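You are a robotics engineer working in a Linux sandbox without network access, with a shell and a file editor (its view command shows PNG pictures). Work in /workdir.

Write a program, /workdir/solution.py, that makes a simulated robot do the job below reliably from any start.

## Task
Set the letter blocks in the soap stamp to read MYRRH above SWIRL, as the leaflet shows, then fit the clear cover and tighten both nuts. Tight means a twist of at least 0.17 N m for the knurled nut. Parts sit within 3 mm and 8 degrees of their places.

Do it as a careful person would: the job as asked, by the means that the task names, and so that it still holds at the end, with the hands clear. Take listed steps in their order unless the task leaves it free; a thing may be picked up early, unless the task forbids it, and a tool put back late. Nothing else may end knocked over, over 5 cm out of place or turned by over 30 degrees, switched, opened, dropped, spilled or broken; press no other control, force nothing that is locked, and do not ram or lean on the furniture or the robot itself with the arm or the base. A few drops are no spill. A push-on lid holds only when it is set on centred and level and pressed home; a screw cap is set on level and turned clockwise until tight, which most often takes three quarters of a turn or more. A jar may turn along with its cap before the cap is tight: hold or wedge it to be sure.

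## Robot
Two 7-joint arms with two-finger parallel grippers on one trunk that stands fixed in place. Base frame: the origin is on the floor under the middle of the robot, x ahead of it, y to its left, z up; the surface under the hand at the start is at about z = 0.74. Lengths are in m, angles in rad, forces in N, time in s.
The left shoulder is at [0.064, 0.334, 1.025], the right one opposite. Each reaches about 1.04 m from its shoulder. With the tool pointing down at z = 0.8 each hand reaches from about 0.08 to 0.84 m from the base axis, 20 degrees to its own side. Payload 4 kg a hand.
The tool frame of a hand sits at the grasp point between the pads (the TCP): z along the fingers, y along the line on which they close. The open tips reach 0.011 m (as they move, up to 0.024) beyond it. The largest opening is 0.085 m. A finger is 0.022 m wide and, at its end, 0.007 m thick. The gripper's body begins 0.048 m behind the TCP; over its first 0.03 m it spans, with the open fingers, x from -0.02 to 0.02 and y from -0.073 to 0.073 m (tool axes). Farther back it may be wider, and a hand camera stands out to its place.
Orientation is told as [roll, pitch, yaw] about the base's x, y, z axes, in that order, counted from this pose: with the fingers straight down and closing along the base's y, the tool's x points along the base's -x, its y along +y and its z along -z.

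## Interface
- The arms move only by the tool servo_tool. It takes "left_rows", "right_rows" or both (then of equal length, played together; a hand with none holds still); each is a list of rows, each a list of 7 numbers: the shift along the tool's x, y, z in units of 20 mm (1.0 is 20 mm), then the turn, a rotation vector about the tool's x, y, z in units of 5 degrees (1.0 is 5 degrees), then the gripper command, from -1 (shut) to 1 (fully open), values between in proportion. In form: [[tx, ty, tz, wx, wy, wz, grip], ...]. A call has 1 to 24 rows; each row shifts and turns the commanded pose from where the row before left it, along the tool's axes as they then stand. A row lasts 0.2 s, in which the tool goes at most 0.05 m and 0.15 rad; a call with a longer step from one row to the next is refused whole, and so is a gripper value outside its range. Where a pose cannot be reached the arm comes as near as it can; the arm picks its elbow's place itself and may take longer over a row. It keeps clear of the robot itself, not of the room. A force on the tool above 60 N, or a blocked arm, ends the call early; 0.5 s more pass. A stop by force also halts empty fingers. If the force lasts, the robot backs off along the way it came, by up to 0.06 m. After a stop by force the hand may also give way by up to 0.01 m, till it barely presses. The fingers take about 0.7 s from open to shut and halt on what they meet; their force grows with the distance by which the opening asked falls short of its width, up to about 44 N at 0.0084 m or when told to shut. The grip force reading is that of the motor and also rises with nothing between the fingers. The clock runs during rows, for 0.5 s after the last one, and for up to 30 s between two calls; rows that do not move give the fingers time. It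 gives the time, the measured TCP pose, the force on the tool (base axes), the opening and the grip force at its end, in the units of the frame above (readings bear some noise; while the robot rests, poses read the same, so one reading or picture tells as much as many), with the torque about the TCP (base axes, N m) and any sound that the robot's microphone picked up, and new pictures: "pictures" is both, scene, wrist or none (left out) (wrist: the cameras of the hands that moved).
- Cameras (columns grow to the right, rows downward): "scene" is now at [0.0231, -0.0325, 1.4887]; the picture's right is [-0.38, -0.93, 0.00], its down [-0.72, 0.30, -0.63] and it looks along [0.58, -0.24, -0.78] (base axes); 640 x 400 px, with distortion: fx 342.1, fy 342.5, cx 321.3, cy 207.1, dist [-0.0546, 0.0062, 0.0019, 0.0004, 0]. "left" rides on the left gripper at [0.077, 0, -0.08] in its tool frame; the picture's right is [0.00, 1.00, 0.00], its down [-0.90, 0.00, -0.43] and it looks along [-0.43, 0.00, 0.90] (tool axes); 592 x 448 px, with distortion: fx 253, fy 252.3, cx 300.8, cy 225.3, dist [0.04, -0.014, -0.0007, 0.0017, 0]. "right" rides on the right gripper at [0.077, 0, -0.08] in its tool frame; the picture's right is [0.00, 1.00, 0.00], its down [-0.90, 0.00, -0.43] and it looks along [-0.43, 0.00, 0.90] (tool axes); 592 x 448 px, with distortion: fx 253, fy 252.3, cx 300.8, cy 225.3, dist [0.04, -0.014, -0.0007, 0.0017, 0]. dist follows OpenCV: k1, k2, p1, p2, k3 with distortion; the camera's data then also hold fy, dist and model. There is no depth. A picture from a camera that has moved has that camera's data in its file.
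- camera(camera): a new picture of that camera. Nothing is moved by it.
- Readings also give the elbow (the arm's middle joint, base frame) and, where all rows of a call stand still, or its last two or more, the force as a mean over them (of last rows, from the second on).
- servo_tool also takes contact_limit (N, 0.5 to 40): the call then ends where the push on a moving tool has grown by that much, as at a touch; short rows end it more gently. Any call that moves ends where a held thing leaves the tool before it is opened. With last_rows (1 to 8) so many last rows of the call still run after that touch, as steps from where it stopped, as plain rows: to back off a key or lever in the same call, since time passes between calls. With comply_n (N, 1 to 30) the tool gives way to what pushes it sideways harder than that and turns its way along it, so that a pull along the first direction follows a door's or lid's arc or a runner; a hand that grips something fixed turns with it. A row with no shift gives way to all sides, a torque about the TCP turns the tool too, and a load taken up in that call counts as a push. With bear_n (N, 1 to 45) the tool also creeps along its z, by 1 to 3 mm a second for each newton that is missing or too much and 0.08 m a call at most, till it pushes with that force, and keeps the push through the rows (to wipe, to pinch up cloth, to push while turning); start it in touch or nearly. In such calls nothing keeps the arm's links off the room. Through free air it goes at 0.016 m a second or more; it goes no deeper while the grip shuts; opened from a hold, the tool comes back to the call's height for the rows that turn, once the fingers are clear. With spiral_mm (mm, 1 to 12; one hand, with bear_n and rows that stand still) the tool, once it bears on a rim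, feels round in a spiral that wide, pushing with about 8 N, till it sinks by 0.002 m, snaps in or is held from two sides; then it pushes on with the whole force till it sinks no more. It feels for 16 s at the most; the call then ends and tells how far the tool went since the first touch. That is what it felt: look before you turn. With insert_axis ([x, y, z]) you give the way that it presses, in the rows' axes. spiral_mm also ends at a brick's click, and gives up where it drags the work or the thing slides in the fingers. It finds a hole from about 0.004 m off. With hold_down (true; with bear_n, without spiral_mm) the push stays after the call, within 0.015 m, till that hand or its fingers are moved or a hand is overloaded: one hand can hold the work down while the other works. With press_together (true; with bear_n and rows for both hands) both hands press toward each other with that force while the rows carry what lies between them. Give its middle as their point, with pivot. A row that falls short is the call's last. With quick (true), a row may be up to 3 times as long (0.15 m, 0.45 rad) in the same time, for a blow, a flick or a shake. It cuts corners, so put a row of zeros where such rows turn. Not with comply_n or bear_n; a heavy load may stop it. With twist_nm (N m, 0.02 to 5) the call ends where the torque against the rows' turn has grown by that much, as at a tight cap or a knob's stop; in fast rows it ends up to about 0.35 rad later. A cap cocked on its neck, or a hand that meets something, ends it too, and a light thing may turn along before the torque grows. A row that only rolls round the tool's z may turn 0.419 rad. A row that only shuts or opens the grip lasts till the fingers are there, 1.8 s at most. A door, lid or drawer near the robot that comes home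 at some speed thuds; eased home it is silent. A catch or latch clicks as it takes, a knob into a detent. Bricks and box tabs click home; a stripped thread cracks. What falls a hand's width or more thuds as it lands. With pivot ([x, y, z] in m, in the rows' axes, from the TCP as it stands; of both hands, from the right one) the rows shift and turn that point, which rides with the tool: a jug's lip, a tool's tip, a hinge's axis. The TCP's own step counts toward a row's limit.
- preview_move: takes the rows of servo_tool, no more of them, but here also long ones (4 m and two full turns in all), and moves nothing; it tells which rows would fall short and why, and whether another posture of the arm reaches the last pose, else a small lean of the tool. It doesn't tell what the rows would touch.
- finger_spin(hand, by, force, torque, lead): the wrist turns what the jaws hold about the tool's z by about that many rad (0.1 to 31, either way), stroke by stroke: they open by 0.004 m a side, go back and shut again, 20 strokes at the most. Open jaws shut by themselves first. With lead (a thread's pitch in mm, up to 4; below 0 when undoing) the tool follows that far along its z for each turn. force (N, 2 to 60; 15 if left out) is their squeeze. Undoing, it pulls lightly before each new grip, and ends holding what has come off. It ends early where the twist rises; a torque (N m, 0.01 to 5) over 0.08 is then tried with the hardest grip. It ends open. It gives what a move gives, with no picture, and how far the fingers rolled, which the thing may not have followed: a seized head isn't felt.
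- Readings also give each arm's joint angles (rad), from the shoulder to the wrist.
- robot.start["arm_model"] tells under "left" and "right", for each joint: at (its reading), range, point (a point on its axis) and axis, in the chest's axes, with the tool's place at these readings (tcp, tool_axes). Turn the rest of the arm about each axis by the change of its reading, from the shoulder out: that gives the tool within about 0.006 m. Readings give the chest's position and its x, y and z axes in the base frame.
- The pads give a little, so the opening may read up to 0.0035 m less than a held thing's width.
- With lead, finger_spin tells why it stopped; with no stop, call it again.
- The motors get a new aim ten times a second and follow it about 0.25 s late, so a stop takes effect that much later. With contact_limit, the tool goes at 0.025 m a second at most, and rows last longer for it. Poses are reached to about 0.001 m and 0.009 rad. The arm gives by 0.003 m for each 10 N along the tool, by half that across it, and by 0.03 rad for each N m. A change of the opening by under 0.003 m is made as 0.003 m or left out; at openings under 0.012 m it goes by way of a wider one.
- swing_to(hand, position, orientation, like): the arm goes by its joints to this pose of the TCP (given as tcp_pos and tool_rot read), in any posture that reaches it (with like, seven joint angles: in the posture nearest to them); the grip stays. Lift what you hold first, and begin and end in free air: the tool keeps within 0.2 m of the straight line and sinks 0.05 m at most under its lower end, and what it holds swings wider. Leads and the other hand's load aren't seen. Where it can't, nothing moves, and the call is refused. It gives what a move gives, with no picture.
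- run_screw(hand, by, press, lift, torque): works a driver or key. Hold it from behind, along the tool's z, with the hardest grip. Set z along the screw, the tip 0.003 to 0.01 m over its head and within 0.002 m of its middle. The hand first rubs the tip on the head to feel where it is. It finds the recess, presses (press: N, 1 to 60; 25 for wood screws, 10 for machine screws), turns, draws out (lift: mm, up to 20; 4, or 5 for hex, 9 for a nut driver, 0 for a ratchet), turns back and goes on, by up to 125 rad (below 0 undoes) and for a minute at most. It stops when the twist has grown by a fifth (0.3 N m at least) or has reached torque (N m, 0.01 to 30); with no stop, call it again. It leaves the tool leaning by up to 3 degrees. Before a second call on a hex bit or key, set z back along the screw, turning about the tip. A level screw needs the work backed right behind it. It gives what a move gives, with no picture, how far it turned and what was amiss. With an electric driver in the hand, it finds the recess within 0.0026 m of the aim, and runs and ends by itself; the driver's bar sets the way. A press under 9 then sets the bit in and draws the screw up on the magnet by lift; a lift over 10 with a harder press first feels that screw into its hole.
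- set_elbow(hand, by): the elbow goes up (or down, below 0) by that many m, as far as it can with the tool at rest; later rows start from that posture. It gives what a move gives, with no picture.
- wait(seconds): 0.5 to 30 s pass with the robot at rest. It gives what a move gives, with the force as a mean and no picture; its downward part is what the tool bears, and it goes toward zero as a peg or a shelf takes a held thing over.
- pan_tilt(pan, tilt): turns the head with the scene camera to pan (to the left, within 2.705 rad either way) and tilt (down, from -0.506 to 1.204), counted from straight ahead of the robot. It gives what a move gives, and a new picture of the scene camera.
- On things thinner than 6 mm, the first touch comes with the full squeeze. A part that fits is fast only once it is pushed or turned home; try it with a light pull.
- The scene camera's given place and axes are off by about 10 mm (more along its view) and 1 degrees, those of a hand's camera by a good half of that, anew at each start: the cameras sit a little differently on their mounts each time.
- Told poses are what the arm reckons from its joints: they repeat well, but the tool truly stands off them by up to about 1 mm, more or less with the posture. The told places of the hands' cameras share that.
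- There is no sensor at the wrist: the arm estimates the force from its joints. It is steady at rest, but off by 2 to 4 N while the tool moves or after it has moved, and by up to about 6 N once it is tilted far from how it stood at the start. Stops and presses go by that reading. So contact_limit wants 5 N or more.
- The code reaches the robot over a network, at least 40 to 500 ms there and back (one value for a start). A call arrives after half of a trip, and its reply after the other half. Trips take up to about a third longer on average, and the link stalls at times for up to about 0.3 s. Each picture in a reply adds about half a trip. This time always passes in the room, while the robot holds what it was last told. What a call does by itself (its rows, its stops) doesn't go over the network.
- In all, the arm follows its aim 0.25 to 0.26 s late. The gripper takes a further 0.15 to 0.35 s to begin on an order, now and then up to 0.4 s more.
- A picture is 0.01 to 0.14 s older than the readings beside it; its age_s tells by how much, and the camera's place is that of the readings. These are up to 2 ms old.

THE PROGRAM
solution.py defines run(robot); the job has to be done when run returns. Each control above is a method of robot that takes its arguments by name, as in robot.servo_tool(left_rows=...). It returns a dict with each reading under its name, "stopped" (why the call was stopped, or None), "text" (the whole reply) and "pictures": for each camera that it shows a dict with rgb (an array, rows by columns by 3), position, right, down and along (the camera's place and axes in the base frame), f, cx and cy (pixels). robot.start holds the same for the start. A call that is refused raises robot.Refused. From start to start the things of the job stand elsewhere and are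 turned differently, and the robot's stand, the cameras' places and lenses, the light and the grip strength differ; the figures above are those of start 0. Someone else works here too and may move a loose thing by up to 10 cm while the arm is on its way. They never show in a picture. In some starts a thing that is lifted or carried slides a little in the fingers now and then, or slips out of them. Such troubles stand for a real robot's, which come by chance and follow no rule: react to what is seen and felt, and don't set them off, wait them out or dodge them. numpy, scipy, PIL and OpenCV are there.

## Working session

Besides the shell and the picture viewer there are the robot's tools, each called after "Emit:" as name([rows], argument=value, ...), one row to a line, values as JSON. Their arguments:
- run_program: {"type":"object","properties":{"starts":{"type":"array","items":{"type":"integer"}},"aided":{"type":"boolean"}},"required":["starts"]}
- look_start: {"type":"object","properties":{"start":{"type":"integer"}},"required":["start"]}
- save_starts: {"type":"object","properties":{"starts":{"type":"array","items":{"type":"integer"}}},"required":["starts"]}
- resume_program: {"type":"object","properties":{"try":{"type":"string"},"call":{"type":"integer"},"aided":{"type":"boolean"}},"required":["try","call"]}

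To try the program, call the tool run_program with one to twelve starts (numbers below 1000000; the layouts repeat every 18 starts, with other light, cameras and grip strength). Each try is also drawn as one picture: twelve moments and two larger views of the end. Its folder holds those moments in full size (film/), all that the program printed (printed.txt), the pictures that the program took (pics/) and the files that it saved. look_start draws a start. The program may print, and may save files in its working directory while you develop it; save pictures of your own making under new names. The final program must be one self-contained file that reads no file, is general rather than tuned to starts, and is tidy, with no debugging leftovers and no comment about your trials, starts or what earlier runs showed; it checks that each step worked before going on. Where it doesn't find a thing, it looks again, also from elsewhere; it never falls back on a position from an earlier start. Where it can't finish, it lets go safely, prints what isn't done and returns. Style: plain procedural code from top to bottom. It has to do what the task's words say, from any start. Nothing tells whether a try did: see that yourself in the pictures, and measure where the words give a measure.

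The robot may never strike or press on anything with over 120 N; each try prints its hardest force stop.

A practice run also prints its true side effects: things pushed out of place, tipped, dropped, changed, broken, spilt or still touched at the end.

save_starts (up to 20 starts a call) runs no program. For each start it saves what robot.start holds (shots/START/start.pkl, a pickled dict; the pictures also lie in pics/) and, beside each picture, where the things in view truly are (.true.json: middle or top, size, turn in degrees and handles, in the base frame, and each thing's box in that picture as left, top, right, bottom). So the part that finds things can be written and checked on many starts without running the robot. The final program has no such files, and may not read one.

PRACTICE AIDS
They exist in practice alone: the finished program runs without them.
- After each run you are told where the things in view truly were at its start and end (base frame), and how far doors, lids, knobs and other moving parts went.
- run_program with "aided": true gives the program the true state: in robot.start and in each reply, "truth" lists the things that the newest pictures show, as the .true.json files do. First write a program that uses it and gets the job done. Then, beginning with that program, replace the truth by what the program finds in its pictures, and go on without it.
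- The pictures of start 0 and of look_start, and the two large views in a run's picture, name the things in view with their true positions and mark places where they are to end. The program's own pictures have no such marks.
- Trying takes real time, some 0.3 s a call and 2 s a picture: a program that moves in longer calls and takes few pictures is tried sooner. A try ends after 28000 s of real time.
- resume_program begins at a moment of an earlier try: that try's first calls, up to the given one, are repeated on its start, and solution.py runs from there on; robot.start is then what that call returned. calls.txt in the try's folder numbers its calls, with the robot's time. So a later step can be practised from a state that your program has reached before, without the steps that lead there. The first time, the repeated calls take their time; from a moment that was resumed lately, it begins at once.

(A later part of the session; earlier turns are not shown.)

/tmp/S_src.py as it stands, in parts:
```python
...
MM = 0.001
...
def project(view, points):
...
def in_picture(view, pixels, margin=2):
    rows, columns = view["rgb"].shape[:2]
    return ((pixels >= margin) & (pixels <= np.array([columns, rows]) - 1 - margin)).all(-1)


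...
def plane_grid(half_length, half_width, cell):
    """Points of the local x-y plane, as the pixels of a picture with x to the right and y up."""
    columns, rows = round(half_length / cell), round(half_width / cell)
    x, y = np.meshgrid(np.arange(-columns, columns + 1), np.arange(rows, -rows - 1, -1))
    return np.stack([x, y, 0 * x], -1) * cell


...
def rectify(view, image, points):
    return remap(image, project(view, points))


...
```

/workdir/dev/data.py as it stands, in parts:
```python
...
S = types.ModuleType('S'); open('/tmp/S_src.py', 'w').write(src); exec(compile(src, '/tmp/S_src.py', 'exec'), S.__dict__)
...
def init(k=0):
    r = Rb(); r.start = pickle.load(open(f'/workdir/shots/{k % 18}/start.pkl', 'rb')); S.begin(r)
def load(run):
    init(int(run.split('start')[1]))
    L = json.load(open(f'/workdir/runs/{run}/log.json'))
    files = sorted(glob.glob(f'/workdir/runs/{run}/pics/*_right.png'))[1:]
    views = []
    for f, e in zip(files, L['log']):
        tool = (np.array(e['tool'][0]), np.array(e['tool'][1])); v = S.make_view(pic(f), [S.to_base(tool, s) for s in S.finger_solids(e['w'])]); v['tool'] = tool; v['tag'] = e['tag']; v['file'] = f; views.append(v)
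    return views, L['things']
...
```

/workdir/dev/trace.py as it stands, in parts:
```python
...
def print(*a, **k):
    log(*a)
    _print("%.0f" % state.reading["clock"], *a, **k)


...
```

```bash
cd /workdir && cat src/p6.py
```

```text
# ---------------------------------------------------------------- moving about

def hand_solids(width):
    """Boxes, in the tool frame, that enclose the gripper and its camera."""
    tip, inner = tip_reach(width), width / 2
    pad = box((-0.011, 0.011), (inner, inner + 0.008), (tip - 0.038, tip))
    return [pad, pad * [1, -1, 1],
            box((-0.016, 0.016), (-inner - 0.028, inner + 0.028), (-0.05, tip - 0.034)),
            box((-0.022, 0.022), (-0.075, 0.075), (-0.085, -0.04)),
            box((-0.056, 0.1), (-0.046, 0.046), (-0.12, -0.083))]


def box_distance(points, corners):
    outside = np.maximum(corners.min(0) - points, points - corners.max(0)).clip(0)
    return np.linalg.norm(outside, axis=1).min(initial=1.0)


def hand_clearance(place, width, points):
    """How far the gripper at this place stays from these points and from the leaflets."""
    solids, local = hand_solids(width), to_local(place, points)
    return min([box_distance(local, solid) for solid in solids]
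               + [leaflet_clearance(to_base(place, np.vstack(solids))).min()])


def moving_solids(hand):
    """The gripper and its load, in the tool frame."""
    return hand_solids(opening(hand)) + (state.load.solids if state.load and hand == "right" else [])


def outline(place, hand="right"):
    return to_base(place, np.vstack(moving_solids(hand)))


def hovering(place, hand="right"):
    """The place above this one at which the hand and its load are over all that stands on the table."""
    return raised(place, max(0.0, SAFE_HEIGHT - outline(place, hand)[:, 2].min()))


def rise(hand="right"):
    if hovering(state.aim[hand], hand)[0][2] > state.aim[hand][0][2] + 2 * MM:
        glide(hovering(state.aim[hand], hand), hand=hand)


def swept(hand, first, last):
    """Where the corners of the hand and its load pass on a swing from one posture to another."""
    return np.vstack([outline(forward_kinematics(hand, angles)[0], hand)
                      for angles in np.linspace(first, last, 14)[1:-1]])


def dips(hand, angles):
    """Whether a swing to this posture would take the hand or its load down among the things on the table."""
    return swept(hand, joints(hand), angles)[:, 2].min() < SAFE_HEIGHT - 4 * MM


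def travel(place, hand="right", then=()):
    """Takes the tool over the table to a place, in a posture that also suits the places that follow.

    Where the direct swing is not clear, it goes by way of a place high over the table.
    """
    angles = find_posture(hand, [place, *then])
    if angles is None or leaflet_clearance(outline(place, hand)).min() < 5 * MM:
        return False
    rise(hand)
    if dips(hand, angles) or leaflet_clearance(swept(hand, joints(hand), angles)).min() < 0.012:
        detour = find_posture(hand, [(np.array([0.5, shoulder(hand)[1], 0.96]), tool_frame(math.pi))])
        detour[6] = (joints(hand)[6] + angles[6]) / 2
        for _ in range(4):
            if dips(hand, detour):
                glide(raised(state.aim[hand], 0.03), hand=hand)
        swing(hand, forward_kinematics(hand, detour)[0], detour)
    for height in (0.03, 0.06, 0.09, 0.12) if dips(hand, angles) else ():
        above = inverse_kinematics(hand, raised(place, height), angles[2])
        if posture_ok(hand, above) and not dips(hand, above):
            return swing(hand, raised(place, height), above) and glide(place, hand=hand)
    return swing(hand, place, angles)


def park(hand):
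    travel((np.array([0.38, 0.3 if hand == "left" else -0.42, 1.03]), tool_frame(math.pi)), hand)


# ---------------------------------------------------------------- carrying

def cheapest_way(costs, start, goal):
    """The cells, as row and column, from start to goal along which the costs add up to the least."""
    diagonal = np.array([[0.4, 0, 0.4], [0, 0, 0], [0.4, 0, 0.4]])
    to_go = np.full(costs.shape, np.inf)
    to_go[goal] = 0
    for _ in range(sum(costs.shape)):
        to_go = np.minimum(to_go, grey_erosion(to_go, structure=-diagonal, mode="nearest") + costs)
    to_go, way = np.pad(to_go, 1, constant_values=np.inf), [start]
    while way[-1] != goal:
        row, column = way[-1]
        down, across = divmod((to_go[row:row + 3, column:column + 3] + diagonal).argmin(), 3)
        way.append((row + down - 1, column + across - 1))
    return way


def way_over_table(heights, start, goal):
    """Points from start to goal that keep, where they can, to bare table within easy reach."""
    spots = MAP[::4, ::4]
    radius = round(np.abs(corners_of(state.load.thing)[:, 1]).max() / MAP_CELL) + 4
    beneath = cv2.dilate(heights, cv2.getStructuringElement(cv2.MORPH_ELLIPSE, (2 * radius + 1,) * 2))[::4, ::4]
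    x, y = spots[..., 0], spots[..., 1]
    outlying = (x > 0.66) | (y > -0.02) | (np.linalg.norm((spots - shoulder("right"))[..., :2], axis=2) > 0.62)
    costs = (1 + 3 * outlying + 9 * ((x < 0.34) | (y < -0.72))
             + 3 * (beneath > 0) + 4 * (beneath > TABLE + BLOCK_HEIGHT + 2 * MM))
    first, last = (tuple(np.clip(map_cells(point)[::-1] // 4, 0, np.array(costs.shape) - 1)) for point in (start, goal))
    way = [spots[cell][:2] for cell in cheapest_way(costs, first, last)]
    return np.vstack([start[:2], gaussian_filter1d(way, 1.5, axis=0, mode="nearest")[2:-2], goal[:2]])


def least_height(tool, heights):
    """The height at which the tool, otherwise placed so, has the hand and its load just on these heights."""
    lifts = []
    for solid in moving_solids("right"):
        corners, footprint = to_base(tool, solid), np.zeros(heights.shape, np.uint8)
        cv2.fillConvexPoly(footprint, cv2.convexHull(map_cells(corners)), 1)
        lifts.append(heights[footprint > 0].max(initial=TABLE) - corners[:, 2].min())
    return tool[0][2] + max(lifts)


def low_way(goal, angles):
    """Tool places that take the load to just over its goal, no higher than they must be, ending in this posture."""
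    start, offset = state.aim["right"], state.load.hold[0]
    heights = height_map(state.load.thing, SPARE_TOP)
    way = way_over_table(heights, to_base(start, offset), to_base(goal, offset))

    # The tool turns the way round that its joints allow, on the part of the way that is far from the leaflets.
    between = [forward_kinematics("right", q)[0][1] for q in np.linspace(joints("right"), angles, 12)]
    bearings = np.unwrap([yaw_and_lean(rotation) for rotation in (start[1], *between, goal[1])], axis=0)
    shares = np.r_[0, np.cumsum((np.maximum(way[1:, 0], way[:-1, 0]) < 0.65) + 1e-3)]
    stages = np.c_[way, bearings[0] + np.outer(shares / shares[-1], bearings[-1] - bearings[0])]
    along = np.r_[0, np.cumsum(np.linalg.norm(np.diff(stages, axis=0) * [1, 1, 0.12, 0.12], axis=1) + 1e-9)]
    even = np.linspace(0, along[-1], math.ceil(along[-1] / 0.014) + 1)
    tools = []
    for x, y, yaw, lean in zip(*(np.interp(even, along, column) for column in stages.T)):
        tools.append((np.array([x, y, TABLE]) - tool_frame(yaw, lean) @ offset, tool_frame(yaw, lean)))

    # Low things may have been overlooked while blocks are still about, and to the left of the work area.
    bare = np.where((MAP[..., 1] > -0.02) | (state.load.thing.kind == "block"), TABLE + 0.021, TABLE + 0.007)
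    heights = np.maximum(cv2.dilate(heights, np.ones((7, 7), np.uint8)) + 0.012, bare)
    needed = np.array([least_height(tool, heights) for tool in tools])
    needed[-1] = max(needed[-1], goal[0][2] + 5 * MM)
    ramps = needed - 1.5 * (np.abs(even[:, None] - even) - 0.014).clip(0)
    return [(np.r_[tool[0][:2], z], tool[1]) for tool, z in zip(tools, ramps.max(1))]


def follow(way):
    """Glides along a way, with halts to swing the elbow round where the posture would get bad. True if it got there."""
    for _ in range(6):
        count = max(1, good_stretch(joints("right"), way))
        here = way[count - 1]
        glide(*way[:count], here, here, step=0.026)
        distance, angle = apart(tool_place(), here)
        way, now = way[count:], joints("right")
        log("carried", count, len(way), ((tool_place()[0] - here[0]) / MM).round(1), round(angle, 3), now.round(1))
        if distance > 2 * MM or angle > 0.03:
            return False
        if not way:
            return True
        postures = [inverse_kinematics("right", here, now[2] + swivel) for swivel in (0.3, -0.3)]
        postures = [q for q in postures if posture_ok("right", q, 0.41) and np.abs(q - now).max() < 1.0]
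        if not postures or not swing("right", here, max(postures, key=lambda q: good_stretch(q, way))):
            return False
    return False


def carry(goal):
    """Takes the load to just over this place of the tool, low down so that it cannot fall far. True if it got there."""
    angles = find_posture("right", [raised(goal, 0.065), goal])
    if angles is None:
        return False
    way = low_way(goal, angles)
    if all(leaflet_clearance(outline(place)).min() > 3 * MM for place in way) and follow(way):
        return True
    log("high carry")
    return travel(hovering(goal), then=[goal])


# ---------------------------------------------------------------- taking things and putting them down

def grip_spot(thing, turn):
    """Where a thing is pinched, in axes turned so; its width there; and the level that the tips stay over."""
    if thing.rest != "upright":
        corners = corners_of(thing, about_z(-turn))
        low, high = corners.min(0), corners.max(0)
        return (low + high) / 2 * [1, 1, 0], high[1] - low[1], low[2]
    height, length, width, floor = {"block": (-5.5 * MM, HEAD_LENGTH, HEAD_WIDTH, -BLOCK_HEIGHT),
                                    "nut": (-5.5 * MM, 2 * NUT_RADIUS, 2 * NUT_RADIUS, -NUT_HEIGHT),
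                                    "cover": (11.5 * MM, HANDLE_LENGTH, HANDLE_WIDTH, 0.0),
                                    "body": (-4 * MM, BODY_LENGTH, BODY_WIDTH, -BODY_HEIGHT)}[thing.kind]
    return height * UP, width if abs(math.sin(turn)) < 0.5 else length, floor


def make_grasp(thing, turn, lean, shift=0.0):
    """The grasp with the tool turned so against the thing, and shifted in the direction of that turn."""
    spot, width, floor = grip_spot(thing, turn)
    rotation = tool_frame(turn, lean)
    tip = about_z(turn) @ (spot + [shift, 0, 0]) + 5.5 * MM * rotation[:, 2]
    tip[2] = max(tip[2], floor + 2.5 * MM + 11 * MM * abs(math.sin(lean)))
    tool = within(thing.place, drawn_back((tip, rotation), tip_reach(width)))
    return SimpleNamespace(tool=tool, width=width, lean=lean, turn=turn, shift=shift,
                           opening=min(FULL_OPENING, width + (15 if width > 0.05 else 11) * MM))


def upright_grasps(thing):
    """The grasps with which a thing can be fitted. A block is taken off its middle, away from its neighbour."""
    shifts = {"block": [4 * MM], "body": [0.0, 0.012, -0.012, 0.024, -0.024]}.get(thing.kind, [0.0])
    return [make_grasp(thing, turn, 0.0, shift * math.cos(turn))
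            for shift in shifts for turn in turns_round(12 if thing.kind == "nut" else 2)]


def watch_place(grasp):
    """The tool drawn back along the fingers, from where the camera has the thing in sight."""
    lowest = to_base(grasp.tool, np.vstack(hand_solids(grasp.opening)))[:, 2].min()
    return drawn_back(grasp.tool, max(0.06, (SAFE_HEIGHT - lowest) / math.cos(grasp.lean)))


def best_grasp(thing, grasps, least_room=0.0):
    """Of the grasps that have room and are in reach, the one with the most room and the least turning.

    When several tries in a row have missed, the next best ones get their turn.
    """
    points = obstacles(thing.place[0], thing)
    for grasp in grasps:
        grasp.room = hand_clearance(grasp.tool, grasp.opening, points)
    ranked = sorted(grasps, key=lambda grasp: (-round(min(grasp.room, 8 * MM), 3), abs(grasp.shift),
                                               apart(grasp.tool, tool_place())[1]))
    usable = (grasp for grasp in ranked if grasp.room > least_room + 0.5 * MM
              and find_posture("right", [watch_place(grasp), grasp.tool, raised(grasp.tool, 0.07)]) is not None)
    choices = list(itertools.islice(usable, state.misses // 2 + 1))
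    return choices[state.misses // 2 % len(choices)] if choices else None


def any_grasp(thing):
    """A grasp with which a thing can be brought to a better spot, or None: the plainest one that has room."""
    counts = {"block": [4], "nut": [2, 12] if thing.rest in ("cone", "rim") else [12]}.get(thing.kind, [2])
    for least_room, count, lean in itertools.product((3 * MM, 0.0), counts, (0.0, 0.2, 0.35, 0.5, 0.65, 0.8)):
        grasps = [make_grasp(thing, turn, lean, shift) for turn in turns_round(count) for shift in (0, 5 * MM, -5 * MM)]
        grasp = best_grasp(thing, grasps, least_room)
        if grasp:
            return grasp
    return None


def seen_again(thing, view):
    """The thing as this view shows it, turned like before if it has like sides; None if it is not there."""
    if thing.kind == "body":
        return stamp() if refit_body(view) else None
    forget(thing)
    for other in note(view):
        alike = (other.kind, other.letter, other.rest) == (thing.kind, thing.letter, thing.rest)
        if alike and flat_distance(other.place[0], thing.place[0]) < 0.02:
            if thing.kind == "cover" and other.place[1][:, 0] @ thing.place[1][:, 0] < 0:
                other.place = other.place[0], about_z(math.pi) @ other.place[1]
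            return other
    state.lost_at = thing.place[0]
    return None


def take(thing, grasp):
    """Grips a thing, an upright one after a look from close by. False if it was not as expected."""
    state.misses += 1
    rise()
    set_opening(grasp.opening)
    if not travel(watch_place(grasp), then=[grasp.tool, raised(grasp.tool, 0.07)]):
        raise Mishap("the hand did not get to the part")
    if thing.rest == "upright":
        planned, thing = grasp, seen_again(thing, look())
        if thing is None:
            return False
        grasp = make_grasp(thing, planned.turn, planned.lean, planned.shift)
        distance, angle = apart(grasp.tool, planned.tool)
        if distance > 0.012 or angle > 0.2:
            return False
    glide(drawn_back(grasp.tool, 0.025))
    state.lost_at = thing.place[0]
    forget(thing)
    if not glide(grasp.tool, step=0.005, contact_limit=8):
        blocked = apart(tool_place(), grasp.tool)[0] > 5 * MM
        glide(drawn_back(state.aim["right"], 1.5 * MM))
        if blocked and thing.kind != "body" and shift_blindly(thing.kind):
            return False
        if blocked:
            raise Mishap("the fingers met something on their way down")
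    at_grip = tool_place()
    set_opening(0.0)
    if abs(opening() - grasp.width) > 3.5 * MM:
        raise Mishap("the fingers did not close on the part as they should")
    hold = within(inverse(grasp.tool), thing.place)
    hold[0][[0, 2]] = to_local(at_grip, thing.place[0])[[0, 2]]
    pick_up(thing, hold)
    return True


def pick_up(thing, hold):
    """Notes that the fingers hold this thing, at this place of the tool frame."""
    state.load = SimpleNamespace(thing=thing, hold=hold, width=opening(), solids=solids_of(moved(thing, hold)))
    state.lost_at, state.misses = None, 0


def tool_for(place):
    """The tool's place that brings the load to this place."""
    return within(place, inverse(state.load.hold))


def release():
    width, state.load = state.load.width, None
    set_opening(width + 8 * MM)
    rise()


def free_places(wanted, tipping):
    """Level places for the load, tipped so, that have room all round; those near the wanted spot first."""
    corners = corners_of(state.load.thing, tipping)
    spots = np.array(list(itertools.product(np.arange(0.385, 0.59, 0.02), np.arange(-0.56, -0.09, 0.02))))
    for spot in sorted(spots, key=lambda spot: flat_distance(spot, wanted)):
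        points = obstacles(spot, state.load.thing)
        places = [level_place(*spot, TABLE - corners[:, 2].min(), yaw) for yaw in turns_round(12)]
        tools = [tool_for((place[0], place[1] @ tipping)) for place in places]
        for place, tool in sorted(zip(places, tools), key=lambda pair: apart(pair[1], tool_place())[1]):
            if (box_distance(to_local(place, points)[:, :2], corners[:, :2]) > 0.03
                    and hand_clearance(tool, state.load.width + 8 * MM, points) > 8 * MM and wrist_stays_bent(tool)):
                yield place, tool


def put_down(suits=lambda place: True, tipping=np.eye(3), wanted=None):
    """Sets the load, tipped so, on a free spot that suits, near the wanted one or else near by. Then looks at it."""
    thing = state.load.thing
    for place, tool in free_places(wanted or tool_place()[0], tipping):
        if suits(place) and carry(tool):
            lowest = to_base(tool, np.vstack(hand_solids(opening())))[:, 2].min()
            glide(raised(tool, TABLE + MM - lowest), step=0.002, contact_limit=6)
            release()
            state.body = place if thing.kind == "body" else state.body
            state.lost_at = place[0]
            note(look_at(moved(thing, place)))
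            return
    raise Mishap("there is no room to put the part down")


def bring_nearer(thing, suits):
    """Carries a thing, in whatever grasp reaches it, to a free spot that suits."""
    grasp = any_grasp(thing)
    if grasp is None:
        forget(thing)
        state.lost_at = thing.place[0]
        if not pinch(thing.kind, thing.place[0], heading(thing.place[1][:, 0])):
            raise Mishap("a part cannot be reached")
    elif take(thing, grasp):
        put_down(lambda place: suits(moved(thing, place)))


def shift_blindly(kind):
    """Closes the fingers on a part that lies in an unknown way, and sets it down on a free spot. True if it did."""
    width = opening()
    set_opening(0.0)
    log("pinched", tool_place()[0].round(4), opening())
    if opening() < 8 * MM:
        set_opening(width)
        return False
    tips = to_base(tool_place(), tip_reach(opening()) * UP)
    place = tips + (0 if kind == "cover" else 0.012) * UP, about_z(yaw_and_lean(tool_place()[1])[0])
    pick_up(make_thing(kind, None), within(inverse(tool_place()), place))
    glide(raised(state.aim["right"], 0.035), step=0.005)
    put_down()
    return True


def pinch(kind, point, yaw):
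    """Feels for a part at this point, as low down as the known things round it allow. True if it was set aside."""
    state.misses += 1
    points, choices = obstacles(point, None), []
    turns = np.radians([0, 180] if kind == "cover" else [0, 180, 90, 270, 45, 135, 225, 315])
    shifts = np.array([0, 3, -3, 6, -6, 9, -9]) * MM
    for width, turn, shift in itertools.product([0.04, 0.03] if kind == "block" else [0.04], turns, shifts):
        spot = within(level_place(*point[:2], 0, yaw + turn), level_place(shift, 0, 0, 0))
        gaps = (np.abs(to_local(spot, points)[:, :2]) - [0.011, width / 2 + 0.008]).max(1)
        floors = [points[gaps < margin * MM, 2].max(initial=TABLE) for margin in (0.5, 2, 4)]
        tool = spot[0] + (floors[0] + 2.5 * MM + tip_reach(0.0)) * UP, tool_frame(yaw + turn)
        choices.append((floors, width, tool))
    for _, width, tool in sorted(choices, key=lambda choice: choice[0]):
        if travel(raised(tool, 0.08), then=[tool]):
            set_opening(width)
            log("pinch", tool[0].round(4), np.degrees(yaw_and_lean(tool[1])[0]).round(), width)
            if not glide(tool, step=0.005, contact_limit=6):
                glide(raised(state.aim["right"], 3 * MM))
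            return shift_blindly(kind)
    return False


# ---------------------------------------------------------------- getting hold of parts, fallen ones too

def tipping_grasp(thing, least_room):
    """A steeply leaning grasp of a fallen part, whose closing line it can be tipped about; or None."""
    shift = 7 * MM if thing.rest not in ("top", "cone") else 9 * MM if thing.kind == "block" else 0.0
    turns = turns_round(1 if thing.rest != "top" else 4 if thing.kind == "block" else 12)
    return best_grasp(thing, [make_grasp(thing, turn, math.radians(50), shift) for turn in turns], least_room)


def seen_close_by(fallen):
    """A fallen part as a new look shows it, if need be a second one from the side; None if it is not there."""
    for aside in (0.0, 0.05):
        forget(fallen)
        for seen in note(look_at(fallen, aside)):
            near = flat_distance(seen.place[0], fallen.place[0]) < 0.025
            if near and seen.kind == fallen.kind and seen.rest != "upright":
                return seen
    return None


def raise_up(thing):
    """One step toward standing a fallen part up: tips it over, or lays it where there is room for that."""
    thing = seen_close_by(thing)
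    if thing is None:
        return
    grasp = tipping_grasp(thing, 3 * MM) if state.misses < 2 else None
    if grasp is None:
        bring_nearer(thing, lambda laid: tipping_grasp(laid, 10 * MM))
    elif take(thing, grasp):
        angle = math.radians(min(90, RESTS[thing.kind][thing.rest][0]))
        put_down(tipping=about_y(-angle) @ about_z(-grasp.turn))


def look_alikes(view, kind):
    """The solids of the leaflets, and of the known things that are of much the same colour as parts of this kind."""
    solids = [to_base(foot, box((0,), (-half, half), (0, 0.1)) @ about_y(LEAFLET_LEAN).T) for foot, half in state.leaflets]
    solids += [solid for thing in state.things if MATERIAL[thing.kind] == MATERIAL[kind] for solid in solids_of(thing)]
    if kind == "block":
        solids += stud_solids(state.body)
        seats = {slot: seat_place(state.body, slot) for slot in state.filled}
        solids += [block_solids(seat)[0] for slot, seat in seats.items()
                   if block_is_set(view, slot) or not in_sight(view, seat[0])]
    return solids + [solid for end in state.nutted for solid in nut_solids(nut_place(state.body, end))]


def find_stray(view, kind, near):
    """The middle and the heading of the densest patch near by that looks like such a part, however it lies; or None."""
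    grid = plane_grid(0.09, 0.09, MM) + [*near[:2], SPARE_TOP]
    image = rectify(view, materials(view)[MATERIAL[kind]] * (1 - hidden_mask(view, look_alikes(view, kind))), grid)
    density = smooth(image * (1 - (kind == "cover") * remap(state.racks, map_cells(grid))), 7)
    peak = grid.reshape(-1, 3)[density.argmax()]
    log("stray", peak.round(3), density.max().round(2))
    if density.max() < (0.3 if kind == "block" else 0.42):
        return None
    _, labels = cv2.connectedComponents((smooth(image, 1.5) > 0.4).astype(np.uint8))
    distances = np.linalg.norm(grid - peak, axis=2)
    points = grid[(labels == np.bincount(labels[(labels > 0) & (distances < 0.012)]).argmax()) & (distances < 0.02)]
    return peak, min(np.radians(range(0, 180, 5)), key=lambda yaw: np.ptp(points @ about_z(yaw)[:, 1]))


def rescue(kind, have_it):
    """Looks where a part was lost, and sets it aside if it lies on or against something. True if that helped."""
    for _ in range(2):
        view = look_over(state.lost_at)
        note(view)
        stray = None if have_it() else find_stray(view, kind, state.lost_at)
        if stray is None:
            return have_it()
        state.lost_at = stray[0]
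    return pinch(kind, stray[0], stray[1] + state.misses // 2 * math.pi / 4 * (kind != "cover"))


def gather(kind):
    """Sees to it that all parts of a kind that are still to be fitted are known, and stand upright on the table."""
    def fallen():
        return [thing for thing in state.things if thing.kind == kind and thing.rest != "upright"]

    def have_it():
        return bool(fallen()) or not parts_missing(kind)

    for _ in range(15):
        if not parts_missing(kind):
            return
        hint = state.body[0] if state.lost_at is None else state.lost_at
        if fallen():
            raise_up(best_of(fallen()))
        elif state.lost_at is None or not any(rescue(kind, have_it) for _ in range(3)):
            search(have_it, hint)
            state.lost_at = hint
    raise GiveUp(f"a {kind} was not found")


def fitting_grasp(thing, goals):
    """A grasp with which the thing can be brought straight to one of the goals, or None."""
    def leads_to(grasp, goal):
        tool = within(goal, within(inverse(thing.place), grasp.tool))
        return find_posture("right", [raised(tool, 0.065), tool]) is not None

    return best_grasp(thing, [grasp for grasp in upright_grasps(thing) if any(leads_to(grasp, goal) for goal in goals)])


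def fetch(kind, letter, goals):
    """Gets such a part into the fingers, held so that it can go to one of the goals."""
    for _ in range(8):
        gather(kind)
        parts = [thing for thing in state.things if (thing.kind, thing.letter, thing.rest) == (kind, letter, "upright")]
        thing = min(parts, key=lambda thing: flat_distance(thing.place[0], state.body[0]))
        grasp = fitting_grasp(thing, goals)
        if grasp is None:
            bring_nearer(thing, lambda laid: fitting_grasp(laid, goals))
        elif take(thing, grasp):
            return
    raise Mishap("the part could not be taken")
```

```bash
cd /workdir && cat src/p7.py dev/trace.py dev/data.py dev/ed.py
```

```text
# ---------------------------------------------------------------- the blocks and the cover

def bring_over(goals_on):
    """Brings the load over one of its goals on the stamp. Gives the tool's place for the load to be home."""
    for _ in range(4):
        tools = [tool_for(goal) for goal in goals_on(state.body)]
        order = sorted(range(len(tools)), key=lambda index: apart(tools[index], tool_place())[1])
        index = next((index for index in order if carry(tools[index])), None)
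        if index is None:
            raise Mishap("the stamp is out of reach")
        if refit_body(look()):
            return tool_for(goals_on(state.body)[index])
    raise Mishap("the stamp does not keep its place")


def lower_home(tool, entry):
    """Lowers the load by touch, and feels round if it lands on the rim at that height. True if it is home.

    A load that has slid down in the fingers is home a few millimetres early.
    """
    def height():
        return tool_place()[0][2] - tool[0][2]

    early = min(entry - 1.5 * MM, 9 * MM)
    if glide(raised(tool, entry + 8 * MM), step=0.006, contact_limit=8):
        log("above", ((tool_place()[0] - state.aim["right"][0]) / MM).round(1))
        glide(raised(tool, -4 * MM), step=0.002, contact_limit=6)
    log("down", ((tool_place()[0] - tool[0]) / MM).round(1), state.reading["right_wrist_force"])
    if early < height() < entry + 8 * MM:
        servo("right", [still_row("right")] * 4, bear_n=8, spiral_mm=3)
        state.aim["right"] = tool_place()
        log("spiral", ((tool_place()[0] - tool[0]) / MM).round(1))
    return height() < early


def block_is_set(view, slot):
    seat = seat_place(state.body, slot)
    block = read_block(view, seat)
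    log("check", slot, block and (block.letter, round(block.score, 2), (to_local(seat, block.place[0]) / MM).round(1)))
    return block and block.letter == TEXT[slot] and np.all(np.array(apart(block.place, seat)) < [1.7 * MM, 0.12])


def check_socket(slot, aslant):
    """Takes a new look at a socket, from above or from that far off. True if its block sits in it."""
    view = look_over(seat_place(state.body, slot)[0], aslant)
    refit_body(view)
    return block_is_set(view, slot)


def proofread(view, slots):
    """Strikes off a slot whose block shows neither in this view nor in one from straight above."""
    for slot in [slot for slot in slots if not block_is_set(view, slot)]:
        if not check_socket(slot, 0.0):
            state.filled.remove(slot)
            state.lost_at = seat_place(state.body, slot)[0]
            raise Mishap(f"the block {TEXT[slot]} does not sit in its socket")


def set_block(slot):
    def goals_on(body):
        return [seat_place(body, slot)]

    # A block that was lost over its socket may have dropped right into it.
    if state.lost_at is not None and check_socket(slot, 0.05) and check_socket(slot, -0.05):
        state.filled.append(slot)
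        return
    fetch("block", TEXT[slot], goals_on(state.body))
    if not lower_home(bring_over(goals_on), BLOCK_HEIGHT - HEAD_HEIGHT):
        raise Mishap("the block did not go into its socket")
    release()
    state.filled.append(slot)
    glide(raised(state.aim["right"], 0.016))
    view = look()
    refit_body(view)
    proofread(view, [slot])


def fit_cover():
    def goals_on(body):
        return [cover_place(body), cover_place((body[0], about_z(math.pi) @ body[1]))]

    gather("cover")
    view = look_over(state.body[0])
    refit_body(view)
    proofread(view, range(len(TEXT)))
    fetch("cover", "", goals_on(state.body))
    if not lower_home(bring_over(goals_on), STUD_HEIGHT - COLLAR_HEIGHT):
        raise Mishap("the cover did not go over the studs")
    release()
    state.covered = True
    glide(raised(state.aim["right"], 0.05))
    if not cover_is_on(look()) and not cover_is_on(look_over(state.body[0])):
        state.covered, state.lost_at = False, state.body[0]
        raise Mishap("the cover does not sit on the stamp")


def cover_is_on(view):
    refit_body(view)
    score, place = match_handle(view, cover_place(state.body), 6 * MM, [0])
    log("cover", round(score, 2), (to_local(cover_place(state.body), place[0]) / MM).round(1), apart(place, cover_place(state.body))[1].round(2))
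    return score > 0.7 and apart(place, cover_place(state.body))[0] < 3.5 * MM


# ---------------------------------------------------------------- the nuts

def two_hand_plan(body, end):
    """The left tool's place at the other end and the right tool's yaw for the nut of this end, or None.

    The hands have room for each other if the stamp lies across the table with this end to the right.
    """
    near, far = nut_place(body, end)[0], nut_place(body, 1 - end)[0]
    if abs(heading(far - near) - math.pi / 2) > 0.4 or far[0] > 0.53 or far[1] < -0.3:
        return None
    left = raised(make_grasp(moved(stamp(), body), math.pi * (1 - end), -0.6, STUDS[0, 0]).tool, 2 * MM)
    if (hand_clearance(left, FULL_OPENING, obstacles(far, stamp())) < 5 * MM
            or find_posture("left", [drawn_back(left, 0.1), left]) is None):
        return None
    yaw = heading(far - near) - 0.6
    angles = find_posture("right", [(near + height * UP, tool_frame(yaw)) for height in (0.08, 0.015)])
    return (left, yaw) if angles is not None and -2.5 < angles[6] < 2.8 - SPIN_SWEEP else None


def move_stamp(end):
    """Lifts the stamp by its sides and lays it where both hands can work at this end."""
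    for _ in range(4):
        if two_hand_plan(state.body, end):
            return
        grasp = best_grasp(stamp(), upright_grasps(stamp())) or any_grasp(stamp())
        if grasp is None:
            raise GiveUp("there is no room to take hold of the stamp")
        if take(stamp(), grasp):
            put_down(lambda place: two_hand_plan(place, end), wanted=(0.385, -0.22))
    raise Mishap("the stamp did not get to where both hands can work at it")


def steady_stamp(left):
    """The left hand takes hold of the stamp's sides at this place of its tool."""
    if not (travel(drawn_back(left, 0.1), "left", then=[left]) and glide(drawn_back(left, 0.03), hand="left")
            and glide(left, hand="left", step=0.005, contact_limit=8)):
        raise Mishap("the left hand did not get to the stamp")
    set_opening(0.0, "left")
    log("left", opening("left"), state.reading["left_wrist_force"], state.reading["left_grasp_force"])
    if abs(opening("left") - BODY_WIDTH) > 3.5 * MM:
        raise Mishap("the left hand did not close on the stamp as it should")


def free_stamp():
    if state.aim["left"][0][2] < 0.95:
        set_opening(FULL_OPENING, "left")
        glide(drawn_back(state.aim["left"], 0.1), hand="left")
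        park("left")


def spin(angle, torque):
    """Turns the nut with the fingers, clockwise if the angle is above 0. True if it ended at this torque."""
    reply = take_reading(state.robot.finger_spin(hand="right", by=angle, force=15, torque=torque,
                                                 lead=math.copysign(NUT_PITCH / MM, angle)))
    state.aim["right"], state.grip["right"] = tool_place(), 2 * opening() / FULL_OPENING - 1
    log("spin", reply.get("fingers rolled"), reply["stopped"], tool_place()[0], joints("right")[6], opening())
    return "torque" in (reply["stopped"] or "")


def run_down(tool):
    """Spins the nut down, two turns at a time, from this place of the tool. True if it comes tight on the cover.

    A nut that is tight gets a harder twist on top, as far as the fingers' grip allows, and is then tried again.
    One that is tight after a few turns has jammed on the thread.
    """
    for turns in range(2, 14, 2):
        if spin(4 * math.pi, 1.1 * NUT_TORQUE):
            spin(0.5, 1.6 * NUT_TORQUE)
            if spin(0.5, 1.1 * NUT_TORQUE):
                return turns > 4
        if opening() < 2 * NUT_RADIUS:
            break
        glide(raised(tool, -min(turns * NUT_PITCH, NUT_START - NUT_SEAT)))
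    return False


def unscrew():
    """Takes a nut that has not gone on well off its stud again, unless it has fallen off by itself."""
    for _ in range(8):
        if opening() < 2 * NUT_RADIUS - 3.5 * MM:
            return
        if opening() < 2 * NUT_RADIUS + 3.5 * MM:
            state.grip["right"], nut = -1.0, make_thing("nut", (np.zeros(3), np.eye(3)))
            pick_up(nut, inverse(make_grasp(nut, 0.0, 0.0).tool))
            return
        spin(-4 * math.pi, 4 * NUT_TORQUE)
    raise GiveUp("a nut is stuck on its stud")


def tighten_nut():
    end = len(state.nutted)
    gather("nut")
    move_stamp(end)
    yaw = two_hand_plan(state.body, end)[1]

    def goals_on(body):
        return [(nut_place(body, end, NUT_START)[0], tool_frame(yaw) @ state.load.hold[1])]

    fetch("nut", "", [within(nut_place(state.body, end), level_place(0, 0, 0, turn)) for turn in range(6)])
    bring_over(goals_on)
    plan = two_hand_plan(state.body, end)
    if plan is None:
        raise Mishap("the stamp has been moved")
    steady_stamp(plan[0])
    if not refit_body(look()):
        raise Mishap("the stamp has moved")
    tool = tool_for(goals_on(state.body)[0])
    if not lower_home(tool, STUD_HEIGHT + NUT_HEIGHT - NUT_START):
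        raise Mishap("the nut did not go onto the stud")
    state.load, state.lost_at = None, tool[0]
    if not run_down(tool):
        unscrew()
        raise Mishap("the nut did not come tight on the cover")
    state.nutted.append(end)
    rise()
    free_stamp()


# ---------------------------------------------------------------- the job

def let_go():
    """Leaves both hands empty and raised."""
    free_stamp()
    if state.load:
        put_down()
    else:
        set_opening(max(opening() + 8 * MM, 0.03))
        rise()


def next_step():
    """The first thing that is still to do, and the function that does it; None if the job is done."""
    for slot, letter in enumerate(TEXT):
        if slot not in state.filled:
            return f"set {letter} in socket {slot + 1}", functools.partial(set_block, slot)
    if not state.covered:
        return "fit the cover", fit_cover
    if len(state.nutted) < len(STUDS):
        return f"tighten nut {len(state.nutted) + 1}", tighten_nut
    return None


def do_the_job():
    """Takes the steps in their order. After a mishap it clears up, looks again and goes on from what it sees."""
    tries, shaken = Counter(), False
    while next_step():
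        name, step = next_step()
        tries[name] += 1
        if tries[name] > 8:
            raise GiveUp(f"it could not {name}")
        try:
            if shaken:
                let_go()
                if state.lost_at is not None:
                    note(look_over(state.lost_at))
                find_stamp()
            shaken = False
            step()
        except (Mishap, state.robot.Refused) as mishap:
            print(f"Trying again to {name}: {mishap}.")
            shaken = True


def run(robot):
    begin(robot)
    try:
        park("left")
        get_to_know_the_table()
        do_the_job()
        print("Done: the stamp reads MYRRH above SWIRL, the cover is on and both nuts are tight.")
    except GiveUp as reason:
        print(f"Not done, as {reason}. Still to do: {next_step()[0]}, and the steps after it.")
        try:
            let_go()
        except Mishap as mishap:
            print(f"While letting go: {mishap}.")
    park("right")


# ---- development aids (not part of the final program)
import pickle as _pickle, zlib as _zlib, sys as _sys, time as _time
_trace = open("trace.txt", "w")
_print = print


def log(*a):
    _print("%7.1f" % state.reading["clock"], *a, file=_trace, flush=True)


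def print(*a, **k):
    log(*a)
    _print("%.0f" % state.reading["clock"], *a, **k)


def _wrap(name, fmt):
    fn = globals()[name]

    def inner(*a, **k):
        try:
            log(">" + name, fmt(*a, **k))
        except Exception as e:
            log(">" + name, "?", e)
        return fn(*a, **k)
    globals()[name] = inner


def _th(t):
    return "%s %s %s %s %d s%.2f" % (t.kind, t.letter, t.rest, t.place[0].round(4), np.degrees(heading(t.place[1][:, 0])), t.score)


def _dump():
    d = {k: v for k, v in vars(state).items() if k != "robot"}
    d["reading"] = {k: v for k, v in d["reading"].items() if k not in ("pictures", "truth")}
    open("state_%06.1f.pkl" % state.reading["clock"], "wb").write(_zlib.compress(_pickle.dumps(d)))
    return ""


_wrap("take", lambda t, g: _th(t) + " turn %.2f lean %.2f room %.3f" % (g.turn, g.lean, g.room))
_wrap("put_down", lambda *a, **k: state.load.thing.kind)
_wrap("search", lambda f, h: (_sys._getframe(2).f_code.co_name, h.round(3)))
_wrap("raise_up", _th)
_wrap("rescue", lambda k, t: (k, state.lost_at.round(3)))
_wrap("unscrew", lambda: "")
_wrap("move_stamp", lambda e: (e, _th(stamp())))
_wrap("set_block", lambda s: TEXT[s] + _dump())
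_wrap("fit_cover", _dump)
_wrap("tighten_nut", _dump)
_take_reading = take_reading


def take_reading(reply):
    s = reply.get("stopped")
    if s and not any(w in s for w in ("as at a touch", "grew by", "changed by as much", "twist at the wrist rose", "it sank and bears")):
        log("STOPPED", s[:200], reply.get("right_tcp_pos"))
    e = reply.get("right_elbow")
    if e is not None and -e[1] > 0.52 + 1.5 * max(0, e[0] - 0.3):
        log("ELBOW", e, _sys._getframe(2).f_code.co_name, _sys._getframe(3).f_code.co_name, reply["right_tcp_pos"])
    if reply.get("sound"):
        log("SOUND", reply["sound"])
    return _take_reading(reply)


_know = get_to_know_the_table


def get_to_know_the_table():
    _know()
    log("errors", (state.errors * 1e3).round(1), _th(stamp()), [(f[0].round(3), round(h, 2)) for f, h in state.leaflets])
    log("things", "".join(sorted(t.letter for t in state.things if t.kind == "block")), "".join(sorted(t.letter for t in state.things if t.kind == "spare")),
        [(t.kind, t.rest) for t in state.things if not t.letter])


_look = look
_looks = []


def look():
    view = _look()
    f = _sys._getframe(1)
    _looks.append(dict(who=f.f_code.co_name + "<" + f.f_back.f_code.co_name, clock=state.reading["clock"], tool=tool_place(), width=opening(), errors=state.errors,
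                       told=view["told"], blinds=view["blinds"], things=list(state.things), leaflets=state.leaflets,
                       body=state.body, filled=list(state.filled), covered=state.covered, nutted=list(state.nutted), load=state.load))
    _pickle.dump(_looks, open("looks.pkl", "wb"))
    return view


_glide = glide
_ways = []


def glide(*places, hand="right", **k):
    before, start = joints(hand), state.aim[hand]
    ok = _glide(*places, hand=hand, **k)
    if len(places) > 2:
        _ways.append((before, [start, *places], joints(hand), state.reading["right_elbow"], ok))
        _pickle.dump(_ways, open("ways.pkl", "wb"))
    return ok


_swing = swing


def swing(hand, place, angles):
    c = swept(hand, joints(hand), angles)
    low, near = c[:, 2].min(), leaflet_clearance(c).min()
    if (low < SAFE_HEIGHT - 0.006 or near < 0.008) and _sys._getframe(1).f_code.co_name != "follow":
        log("SWING low %.3f leaflet %.3f" % (low, near), hand, tool_place(hand)[0].round(3), place[0].round(3), _sys._getframe(2).f_code.co_name)
    return _swing(hand, place, angles)


_travel = travel


def travel(place, hand="right", then=()):
    n = len(_glides)
    ok = _travel(place, hand, then)
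    if len(_glides) > n + 1:
        log("travel with glides", _glides[n:], ok)
    return ok


_glides = []
_glide2 = glide


def glide(*places, hand="right", **k):
    _glides.append((_sys._getframe(1).f_code.co_name, round(float(places[-1][0][2] - state.aim[hand][0][2]), 3)))
    return _glide2(*places, hand=hand, **k)
import sys, json, glob, pickle, time, types
sys.path.insert(0, '/workdir/dev'); from lv import *
import os
src = ''.join(open(f).read() for f in sorted(glob.glob('/workdir/src/p*.py'))) + '\ndef log(*a): print(*a)\n'
S = types.ModuleType('S'); open('/tmp/S_src.py', 'w').write(src); exec(compile(src, '/tmp/S_src.py', 'exec'), S.__dict__)
class Rb: pass
def init(k=0):
    r = Rb(); r.start = pickle.load(open(f'/workdir/shots/{k % 18}/start.pkl', 'rb')); S.begin(r)
def load(run):
    init(int(run.split('start')[1]))
    L = json.load(open(f'/workdir/runs/{run}/log.json'))
    files = sorted(glob.glob(f'/workdir/runs/{run}/pics/*_right.png'))[1:]
    views = []
    for f, e in zip(files, L['log']):
        tool = (np.array(e['tool'][0]), np.array(e['tool'][1])); v = S.make_view(pic(f), [S.to_base(tool, s) for s in S.finger_solids(e['w'])]); v['tool'] = tool; v['tag'] = e['tag']; v['file'] = f; views.append(v)
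    return views, L['things']
RUNS = sorted(os.path.basename(p) for p in glob.glob('/workdir/runs/*') if os.path.exists(p + '/log.json'))
def calibrated(run):
    views, T = load(run)
    me, z, leaf = pickle.load(open(f'/workdir/runs/{run}/cal.pkl', 'rb'))
    me = np.r_[me, 0]
    S.state.errors, S.state.calibrated, S.state.leaflets = me, True, leaf
    return [S.aim_view(v, me) for v in views], T
def looks(run):
    """views of a traced run, with what the program knew then"""
    init(int(run.split('start')[1]))
    L = pickle.load(open(f'/workdir/runs/{run}/looks.pkl', 'rb'))
    files = sorted(glob.glob(f'/workdir/runs/{run}/pics/*_right.png'))
    files = files[len(files) - len(L):]
    for e, f in zip(L, files): e['file'] = f
    return L
def view_of(e):
    st = S.state
    st.calibrated = True
    st.body, st.filled, st.covered, st.nutted = e['body'], e['filled'], e['covered'], e['nutted']
    p = pic(e['file'])
    if 'errors' in e:
        st.errors, st.things, st.leaflets, st.load = e['errors'], list(e['things']), e['leaflets'], e['load']
        p['position'] = e['told'][0]; blinds = e['blinds']
    else:
        st.errors = np.r_[e['mount'], 0]; blinds = [S.to_base(e['tool'], s) for s in S.finger_solids(e['width'])]
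    v = S.make_view(p, blinds); v['tool'] = e['tool']
    return v
def sub(path, old, new):
    path = '/workdir/src/' + path + '.py'
    s = open(path).read(); assert s.count(old) == 1, (path, old, s.count(old)); open(path, 'w').write(s.replace(old, new))
def between(path, first, last, new):
    path = '/workdir/src/' + path + '.py'
    s = open(path).read(); a = s.index(first); b = s.index(last, a) if last else len(s); open(path, 'w').write(s[:a] + new + s[b:])
```

```bash
cd /workdir/dev && ls /tmp/leaf.pkl && cat > t65.py <<'EOF'
from data import *
init(0); MM=0.001
D=pickle.load(open('/tmp/leaf.pkl','rb'))
def rim(view):
    grid = S.plane_grid(0.12, 0.27, MM)[::3] + [0.82, view["position"][1], S.TABLE]
    before, near, far, after = (S.rectify(view, view["rgb"], grid + [shift * MM, 0, 0]) for shift in (-4, -1, 1, 4))
    step = (far - near).mean(2)
    plain = np.maximum(np.ptp(before, axis=2), np.ptp(after, axis=2)) < 0.17
    steepest = step >= cv2.dilate(step, np.ones((1, 9), np.uint8))
    before, after = before.mean(2), after.mean(2)
    return list(grid[steepest & plain & (before > 0.55) & (after > np.maximum(0.95, 1.15 * before)) & S.in_picture(view, S.project(view, grid), 6)])
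about_z=S.about_z
def find(points, tol, gap):
    leaflets=[]
    while len(points) > 12:
        lines = []
        for angle in np.radians(np.arange(-12, 12.1, 0.5)):
            depths = points @ about_z(angle)[:, 0]
            near = np.abs(depths[:, None] - depths) < 3 * MM
            lines.append((near.sum(1).max(), angle, near[near.sum(1).argmax()]))
        _, angle, on_line = max(lines, key=lambda line: line[0])
        local = points @ about_z(angle)
        depth = np.median(local[on_line, 0])
        along = np.sort(local[np.abs(local[:, 0] - depth) < tol * MM, 1])
        run = max(np.split(along, np.flatnonzero(np.diff(along) > gap) + 1), key=len)
        if len(run) < 12 or run[-1] - run[0] < 0.03:
            break
        middle = about_z(angle) @ [depth, (run[0] + run[-1]) / 2, S.TABLE]
        leaflets.append(((middle, about_z(angle)), (run[-1] - run[0]) / 2))
        points = points[(local[:, 1] < run[0] - 0.09) | (local[:, 1] > run[-1] + 0.09)]
    return leaflets
P={}
for run,V in D.items():
    V=[{k:(x.astype(np.float32) if k=='rgb' else x) for k,x in v.items() if k!='materials'} for v in V]
    pts=np.array([p for v in V for p in rim(v)]); P[run]=pts
    out=[]
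    for tol,gap in ((6,0.09),(6,0.04),(4,0.025)):
        out.append(' '.join('%.3f[%.2f,%.2f]'%(f[0][0],f[0][1]-h,f[0][1]+h) for f,h in sorted(find(pts,tol,gap),key=lambda f:f[0][0][1])).ljust(37))
    print(run[-2:].ljust(3),'|'.join(out))
pickle.dump(P,open('/tmp/rimpts.pkl','wb'))
EOF
PYTHONPATH=. python3 t65.py
```

```text
/tmp/leaf.pklTraceback (most recent call last):
  File "/workdir/dev/t65.py", line 1, in <module>
    from data import *
  File "/workdir/dev/data.py", line 2, in <module>
    sys.path.insert(0, '/workdir/dev'); from lv import *
                                        ^^^^^^^^^^^^^^^^
  File "/workdir/dev/lv.py", line 1, in <module>
    import sys, json, glob, numpy as np, cv2
ModuleNotFoundError: No module named 'cv2'
```

```bash
cd /workdir/dev && echo $PYTHONPATH; python3 t65.py
```

```text
18  0.777[-0.46,-0.04] 0.774[0.12,0.23]  |0.777[-0.46,-0.04] 0.774[0.12,0.23]  |0.777[-0.46,-0.04] 0.774[0.12,0.23]  
t0  0.777[-0.46,-0.04] 0.775[0.12,0.23]  |0.777[-0.46,-0.04] 0.775[0.12,0.23]  |0.777[-0.46,-0.04] 0.775[0.12,0.23]  
36  0.776[-0.46,-0.04] 0.776[0.12,0.23]  |0.776[-0.46,-0.04] 0.776[0.12,0.23]  |0.776[-0.46,-0.04] 0.776[0.12,0.23]  
19  0.829[-0.51,-0.08] 0.825[0.12,0.23]  |0.829[-0.51,-0.08] 0.825[0.12,0.23]  |0.829[-0.51,-0.08] 0.825[0.12,0.23]  
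t1  0.830[-0.51,-0.08] 0.826[0.12,0.23]  |0.830[-0.51,-0.08] 0.826[0.12,0.23]  |0.830[-0.51,-0.08] 0.826[0.12,0.23]  
37  0.830[-0.52,-0.09] 0.826[0.12,0.23]  |0.830[-0.52,-0.09] 0.826[0.12,0.23]  |0.830[-0.51,-0.09] 0.826[0.12,0.23]  
20  0.769[-0.58,-0.14] 0.774[0.01,0.23]  |0.769[-0.58,-0.14] 0.774[0.01,0.23]  |0.769[-0.58,-0.14] 0.774[0.01,0.23]  
t2  0.768[-0.58,-0.14] 0.775[0.01,0.23]  |0.768[-0.58,-0.14] 0.775[0.01,0.23]  |0.769[-0.58,-0.14] 0.775[0.01,0.23]  
38  0.768[-0.67,-0.14] 0.777[0.01,0.23]  |0.769[-0.59,-0.14] 0.777[0.01,0.23]  |0.769[-0.58,-0.15] 0.777[0.01,0.23]  
t3  0.766[-0.55,-0.11] 0.776[0.07,0.23]  |0.766[-0.55,-0.11] 0.776[0.07,0.23]  |0.766[-0.55,-0.11] 0.776[0.07,0.23]  
21  0.766[-0.55,-0.11] 0.775[0.07,0.23]  |0.766[-0.55,-0.11] 0.775[0.07,0.23]  |0.766[-0.54,-0.11] 0.775[0.07,0.23]  
39  0.766[-0.55,-0.11] 0.775[0.07,0.23]  |0.766[-0.55,-0.11] 0.775[0.07,0.23]  |0.766[-0.55,-0.11] 0.775[0.07,0.23]  
t4  0.752[-0.64,-0.21] 0.775[0.01,0.23]  |0.752[-0.64,-0.21] 0.775[0.01,0.23]  |0.752[-0.64,-0.21] 0.775[0.01,0.23]  
22  0.753[-0.64,-0.21] 0.777[0.01,0.23]  |0.753[-0.64,-0.21] 0.777[0.01,0.23]  |0.753[-0.64,-0.21] 0.777[0.01,0.23]  
40  0.753[-0.64,-0.21] 0.774[0.01,0.23]  |0.753[-0.64,-0.21] 0.774[0.01,0.23]  |0.753[-0.64,-0.21] 0.774[0.01,0.23]  
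23  0.816[-0.56,-0.12] 0.823[0.02,0.22]  |0.816[-0.56,-0.12] 0.823[0.02,0.22]  |0.816[-0.56,-0.12] 0.823[0.02,0.22]  
t5  0.816[-0.57,-0.13] 0.827[0.01,0.23]  |0.816[-0.57,-0.13] 0.827[0.01,0.23]  |0.816[-0.57,-0.14] 0.827[0.01,0.23]  
41  0.816[-0.56,-0.13] 0.826[0.01,0.23]  |0.816[-0.56,-0.13] 0.826[0.01,0.23]  |0.816[-0.56,-0.13] 0.826[0.01,0.23]  
t6  0.771[-0.43,-0.00] 0.779[0.17,0.24]  |0.771[-0.43,-0.00] 0.779[0.17,0.24]  |0.771[-0.43,-0.00] 0.779[0.17,0.24]  
24  0.774[-0.42,-0.00] 0.778[0.17,0.23]  |0.774[-0.42,-0.00] 0.778[0.17,0.23]  |0.774[-0.42,-0.00] 0.778[0.17,0.23]  
t7  0.789[-0.66,-0.24] 0.776[0.02,0.23]  |0.789[-0.66,-0.24] 0.776[0.02,0.23]  |0.789[-0.66,-0.24] 0.776[0.02,0.23]  
25  0.790[-0.66,-0.24] 0.777[0.01,0.23]  |0.790[-0.66,-0.24] 0.777[0.01,0.23]  |0.790[-0.66,-0.24] 0.777[0.01,0.23]  
t8  0.822[-0.49,-0.05] 0.827[0.17,0.23]  |0.822[-0.49,-0.05] 0.827[0.17,0.23]  |0.822[-0.49,-0.06] 0.827[0.17,0.23]  
26  0.822[-0.49,-0.05] 0.825[0.17,0.23]  |0.822[-0.49,-0.05] 0.825[0.17,0.23]  |0.822[-0.49,-0.05] 0.825[0.17,0.23]  
27  0.752[-0.52,-0.01] 0.776[0.17,0.23]  |0.758[-0.44,-0.01] 0.776[0.17,0.23]  |0.758[-0.44,-0.01] 0.776[0.17,0.23]  
t9  0.759[-0.43,-0.01] 0.776[0.17,0.22]  |0.759[-0.43,-0.01] 0.776[0.17,0.22]  |0.759[-0.43,-0.01] 0.776[0.17,0.22]  
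28  0.885[-0.48,-0.06] 0.880[0.17,0.20]  |0.885[-0.48,-0.06] 0.880[0.17,0.20]  |0.885[-0.48,-0.06] 0.880[0.17,0.20]  
11  0.831[-0.50,-0.07] 0.830[0.12,0.23]  |0.831[-0.50,-0.07] 0.830[0.12,0.23]  |0.831[-0.50,-0.07] 0.830[0.12,0.23]  
29  0.830[-0.50,-0.06] 0.828[0.12,0.23]  |0.830[-0.50,-0.06] 0.828[0.12,0.23]  |0.830[-0.50,-0.06] 0.828[0.12,0.23]  
12  0.773[-0.55,-0.04] 0.775[0.17,0.24]  |0.776[-0.55,-0.11] 0.775[0.17,0.24]  |0.776[-0.54,-0.11] 0.775[0.17,0.24]  
30  0.777[-0.55,-0.10] 0.777[0.17,0.23]  |0.777[-0.55,-0.10] 0.777[0.17,0.23]  |0.777[-0.54,-0.10] 0.777[0.17,0.23]  
13  0.768[-0.50,-0.06] 0.774[0.17,0.23]  |0.768[-0.50,-0.06] 0.774[0.17,0.23]  |0.768[-0.50,-0.06] 0.774[0.17,0.23]  
31  0.767[-0.50,-0.06] 0.775[0.17,0.23]  |0.767[-0.50,-0.06] 0.775[0.17,0.23]  |0.767[-0.50,-0.06] 0.775[0.17,0.23]  
14  0.829[-0.55,-0.11] 0.826[0.07,0.23]  |0.829[-0.55,-0.11] 0.826[0.07,0.23]  |0.829[-0.55,-0.11] 0.826[0.07,0.23]  
32  0.830[-0.56,-0.12] 0.836[0.06,0.23]  |0.830[-0.56,-0.12] 0.836[0.06,0.23]  |0.830[-0.55,-0.12] 0.836[0.06,0.23]  
15  0.764[-0.53,-0.09] 0.774[0.07,0.23]  |0.764[-0.53,-0.09] 0.774[0.07,0.23]  |0.764[-0.53,-0.10] 0.774[0.07,0.23]  
33  0.765[-0.53,-0.09] 0.775[0.07,0.23]  |0.765[-0.53,-0.09] 0.775[0.07,0.23]  |0.765[-0.53,-0.09] 0.775[0.07,0.23]  
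16  0.812[-0.41,0.02] 0.826[0.17,0.23]   |0.812[-0.41,0.02] 0.826[0.17,0.23]   |0.812[-0.40,0.02] 0.826[0.17,0.23]   
34  0.811[-0.41,0.01] 0.823[0.16,0.23]   |0.811[-0.41,0.01] 0.823[0.16,0.23]   |0.811[-0.41,0.01] 0.823[0.16,0.23]   
17  0.784[-0.58,-0.14] 0.778[0.12,0.23]  |0.784[-0.58,-0.14] 0.778[0.12,0.23]  |0.784[-0.57,-0.14] 0.778[0.12,0.23]  
35  0.784[-0.58,-0.14] 0.775[0.12,0.23]  |0.784[-0.58,-0.14] 0.775[0.12,0.23]  |0.784[-0.57,-0.14] 0.775[0.12,0.23]  
```

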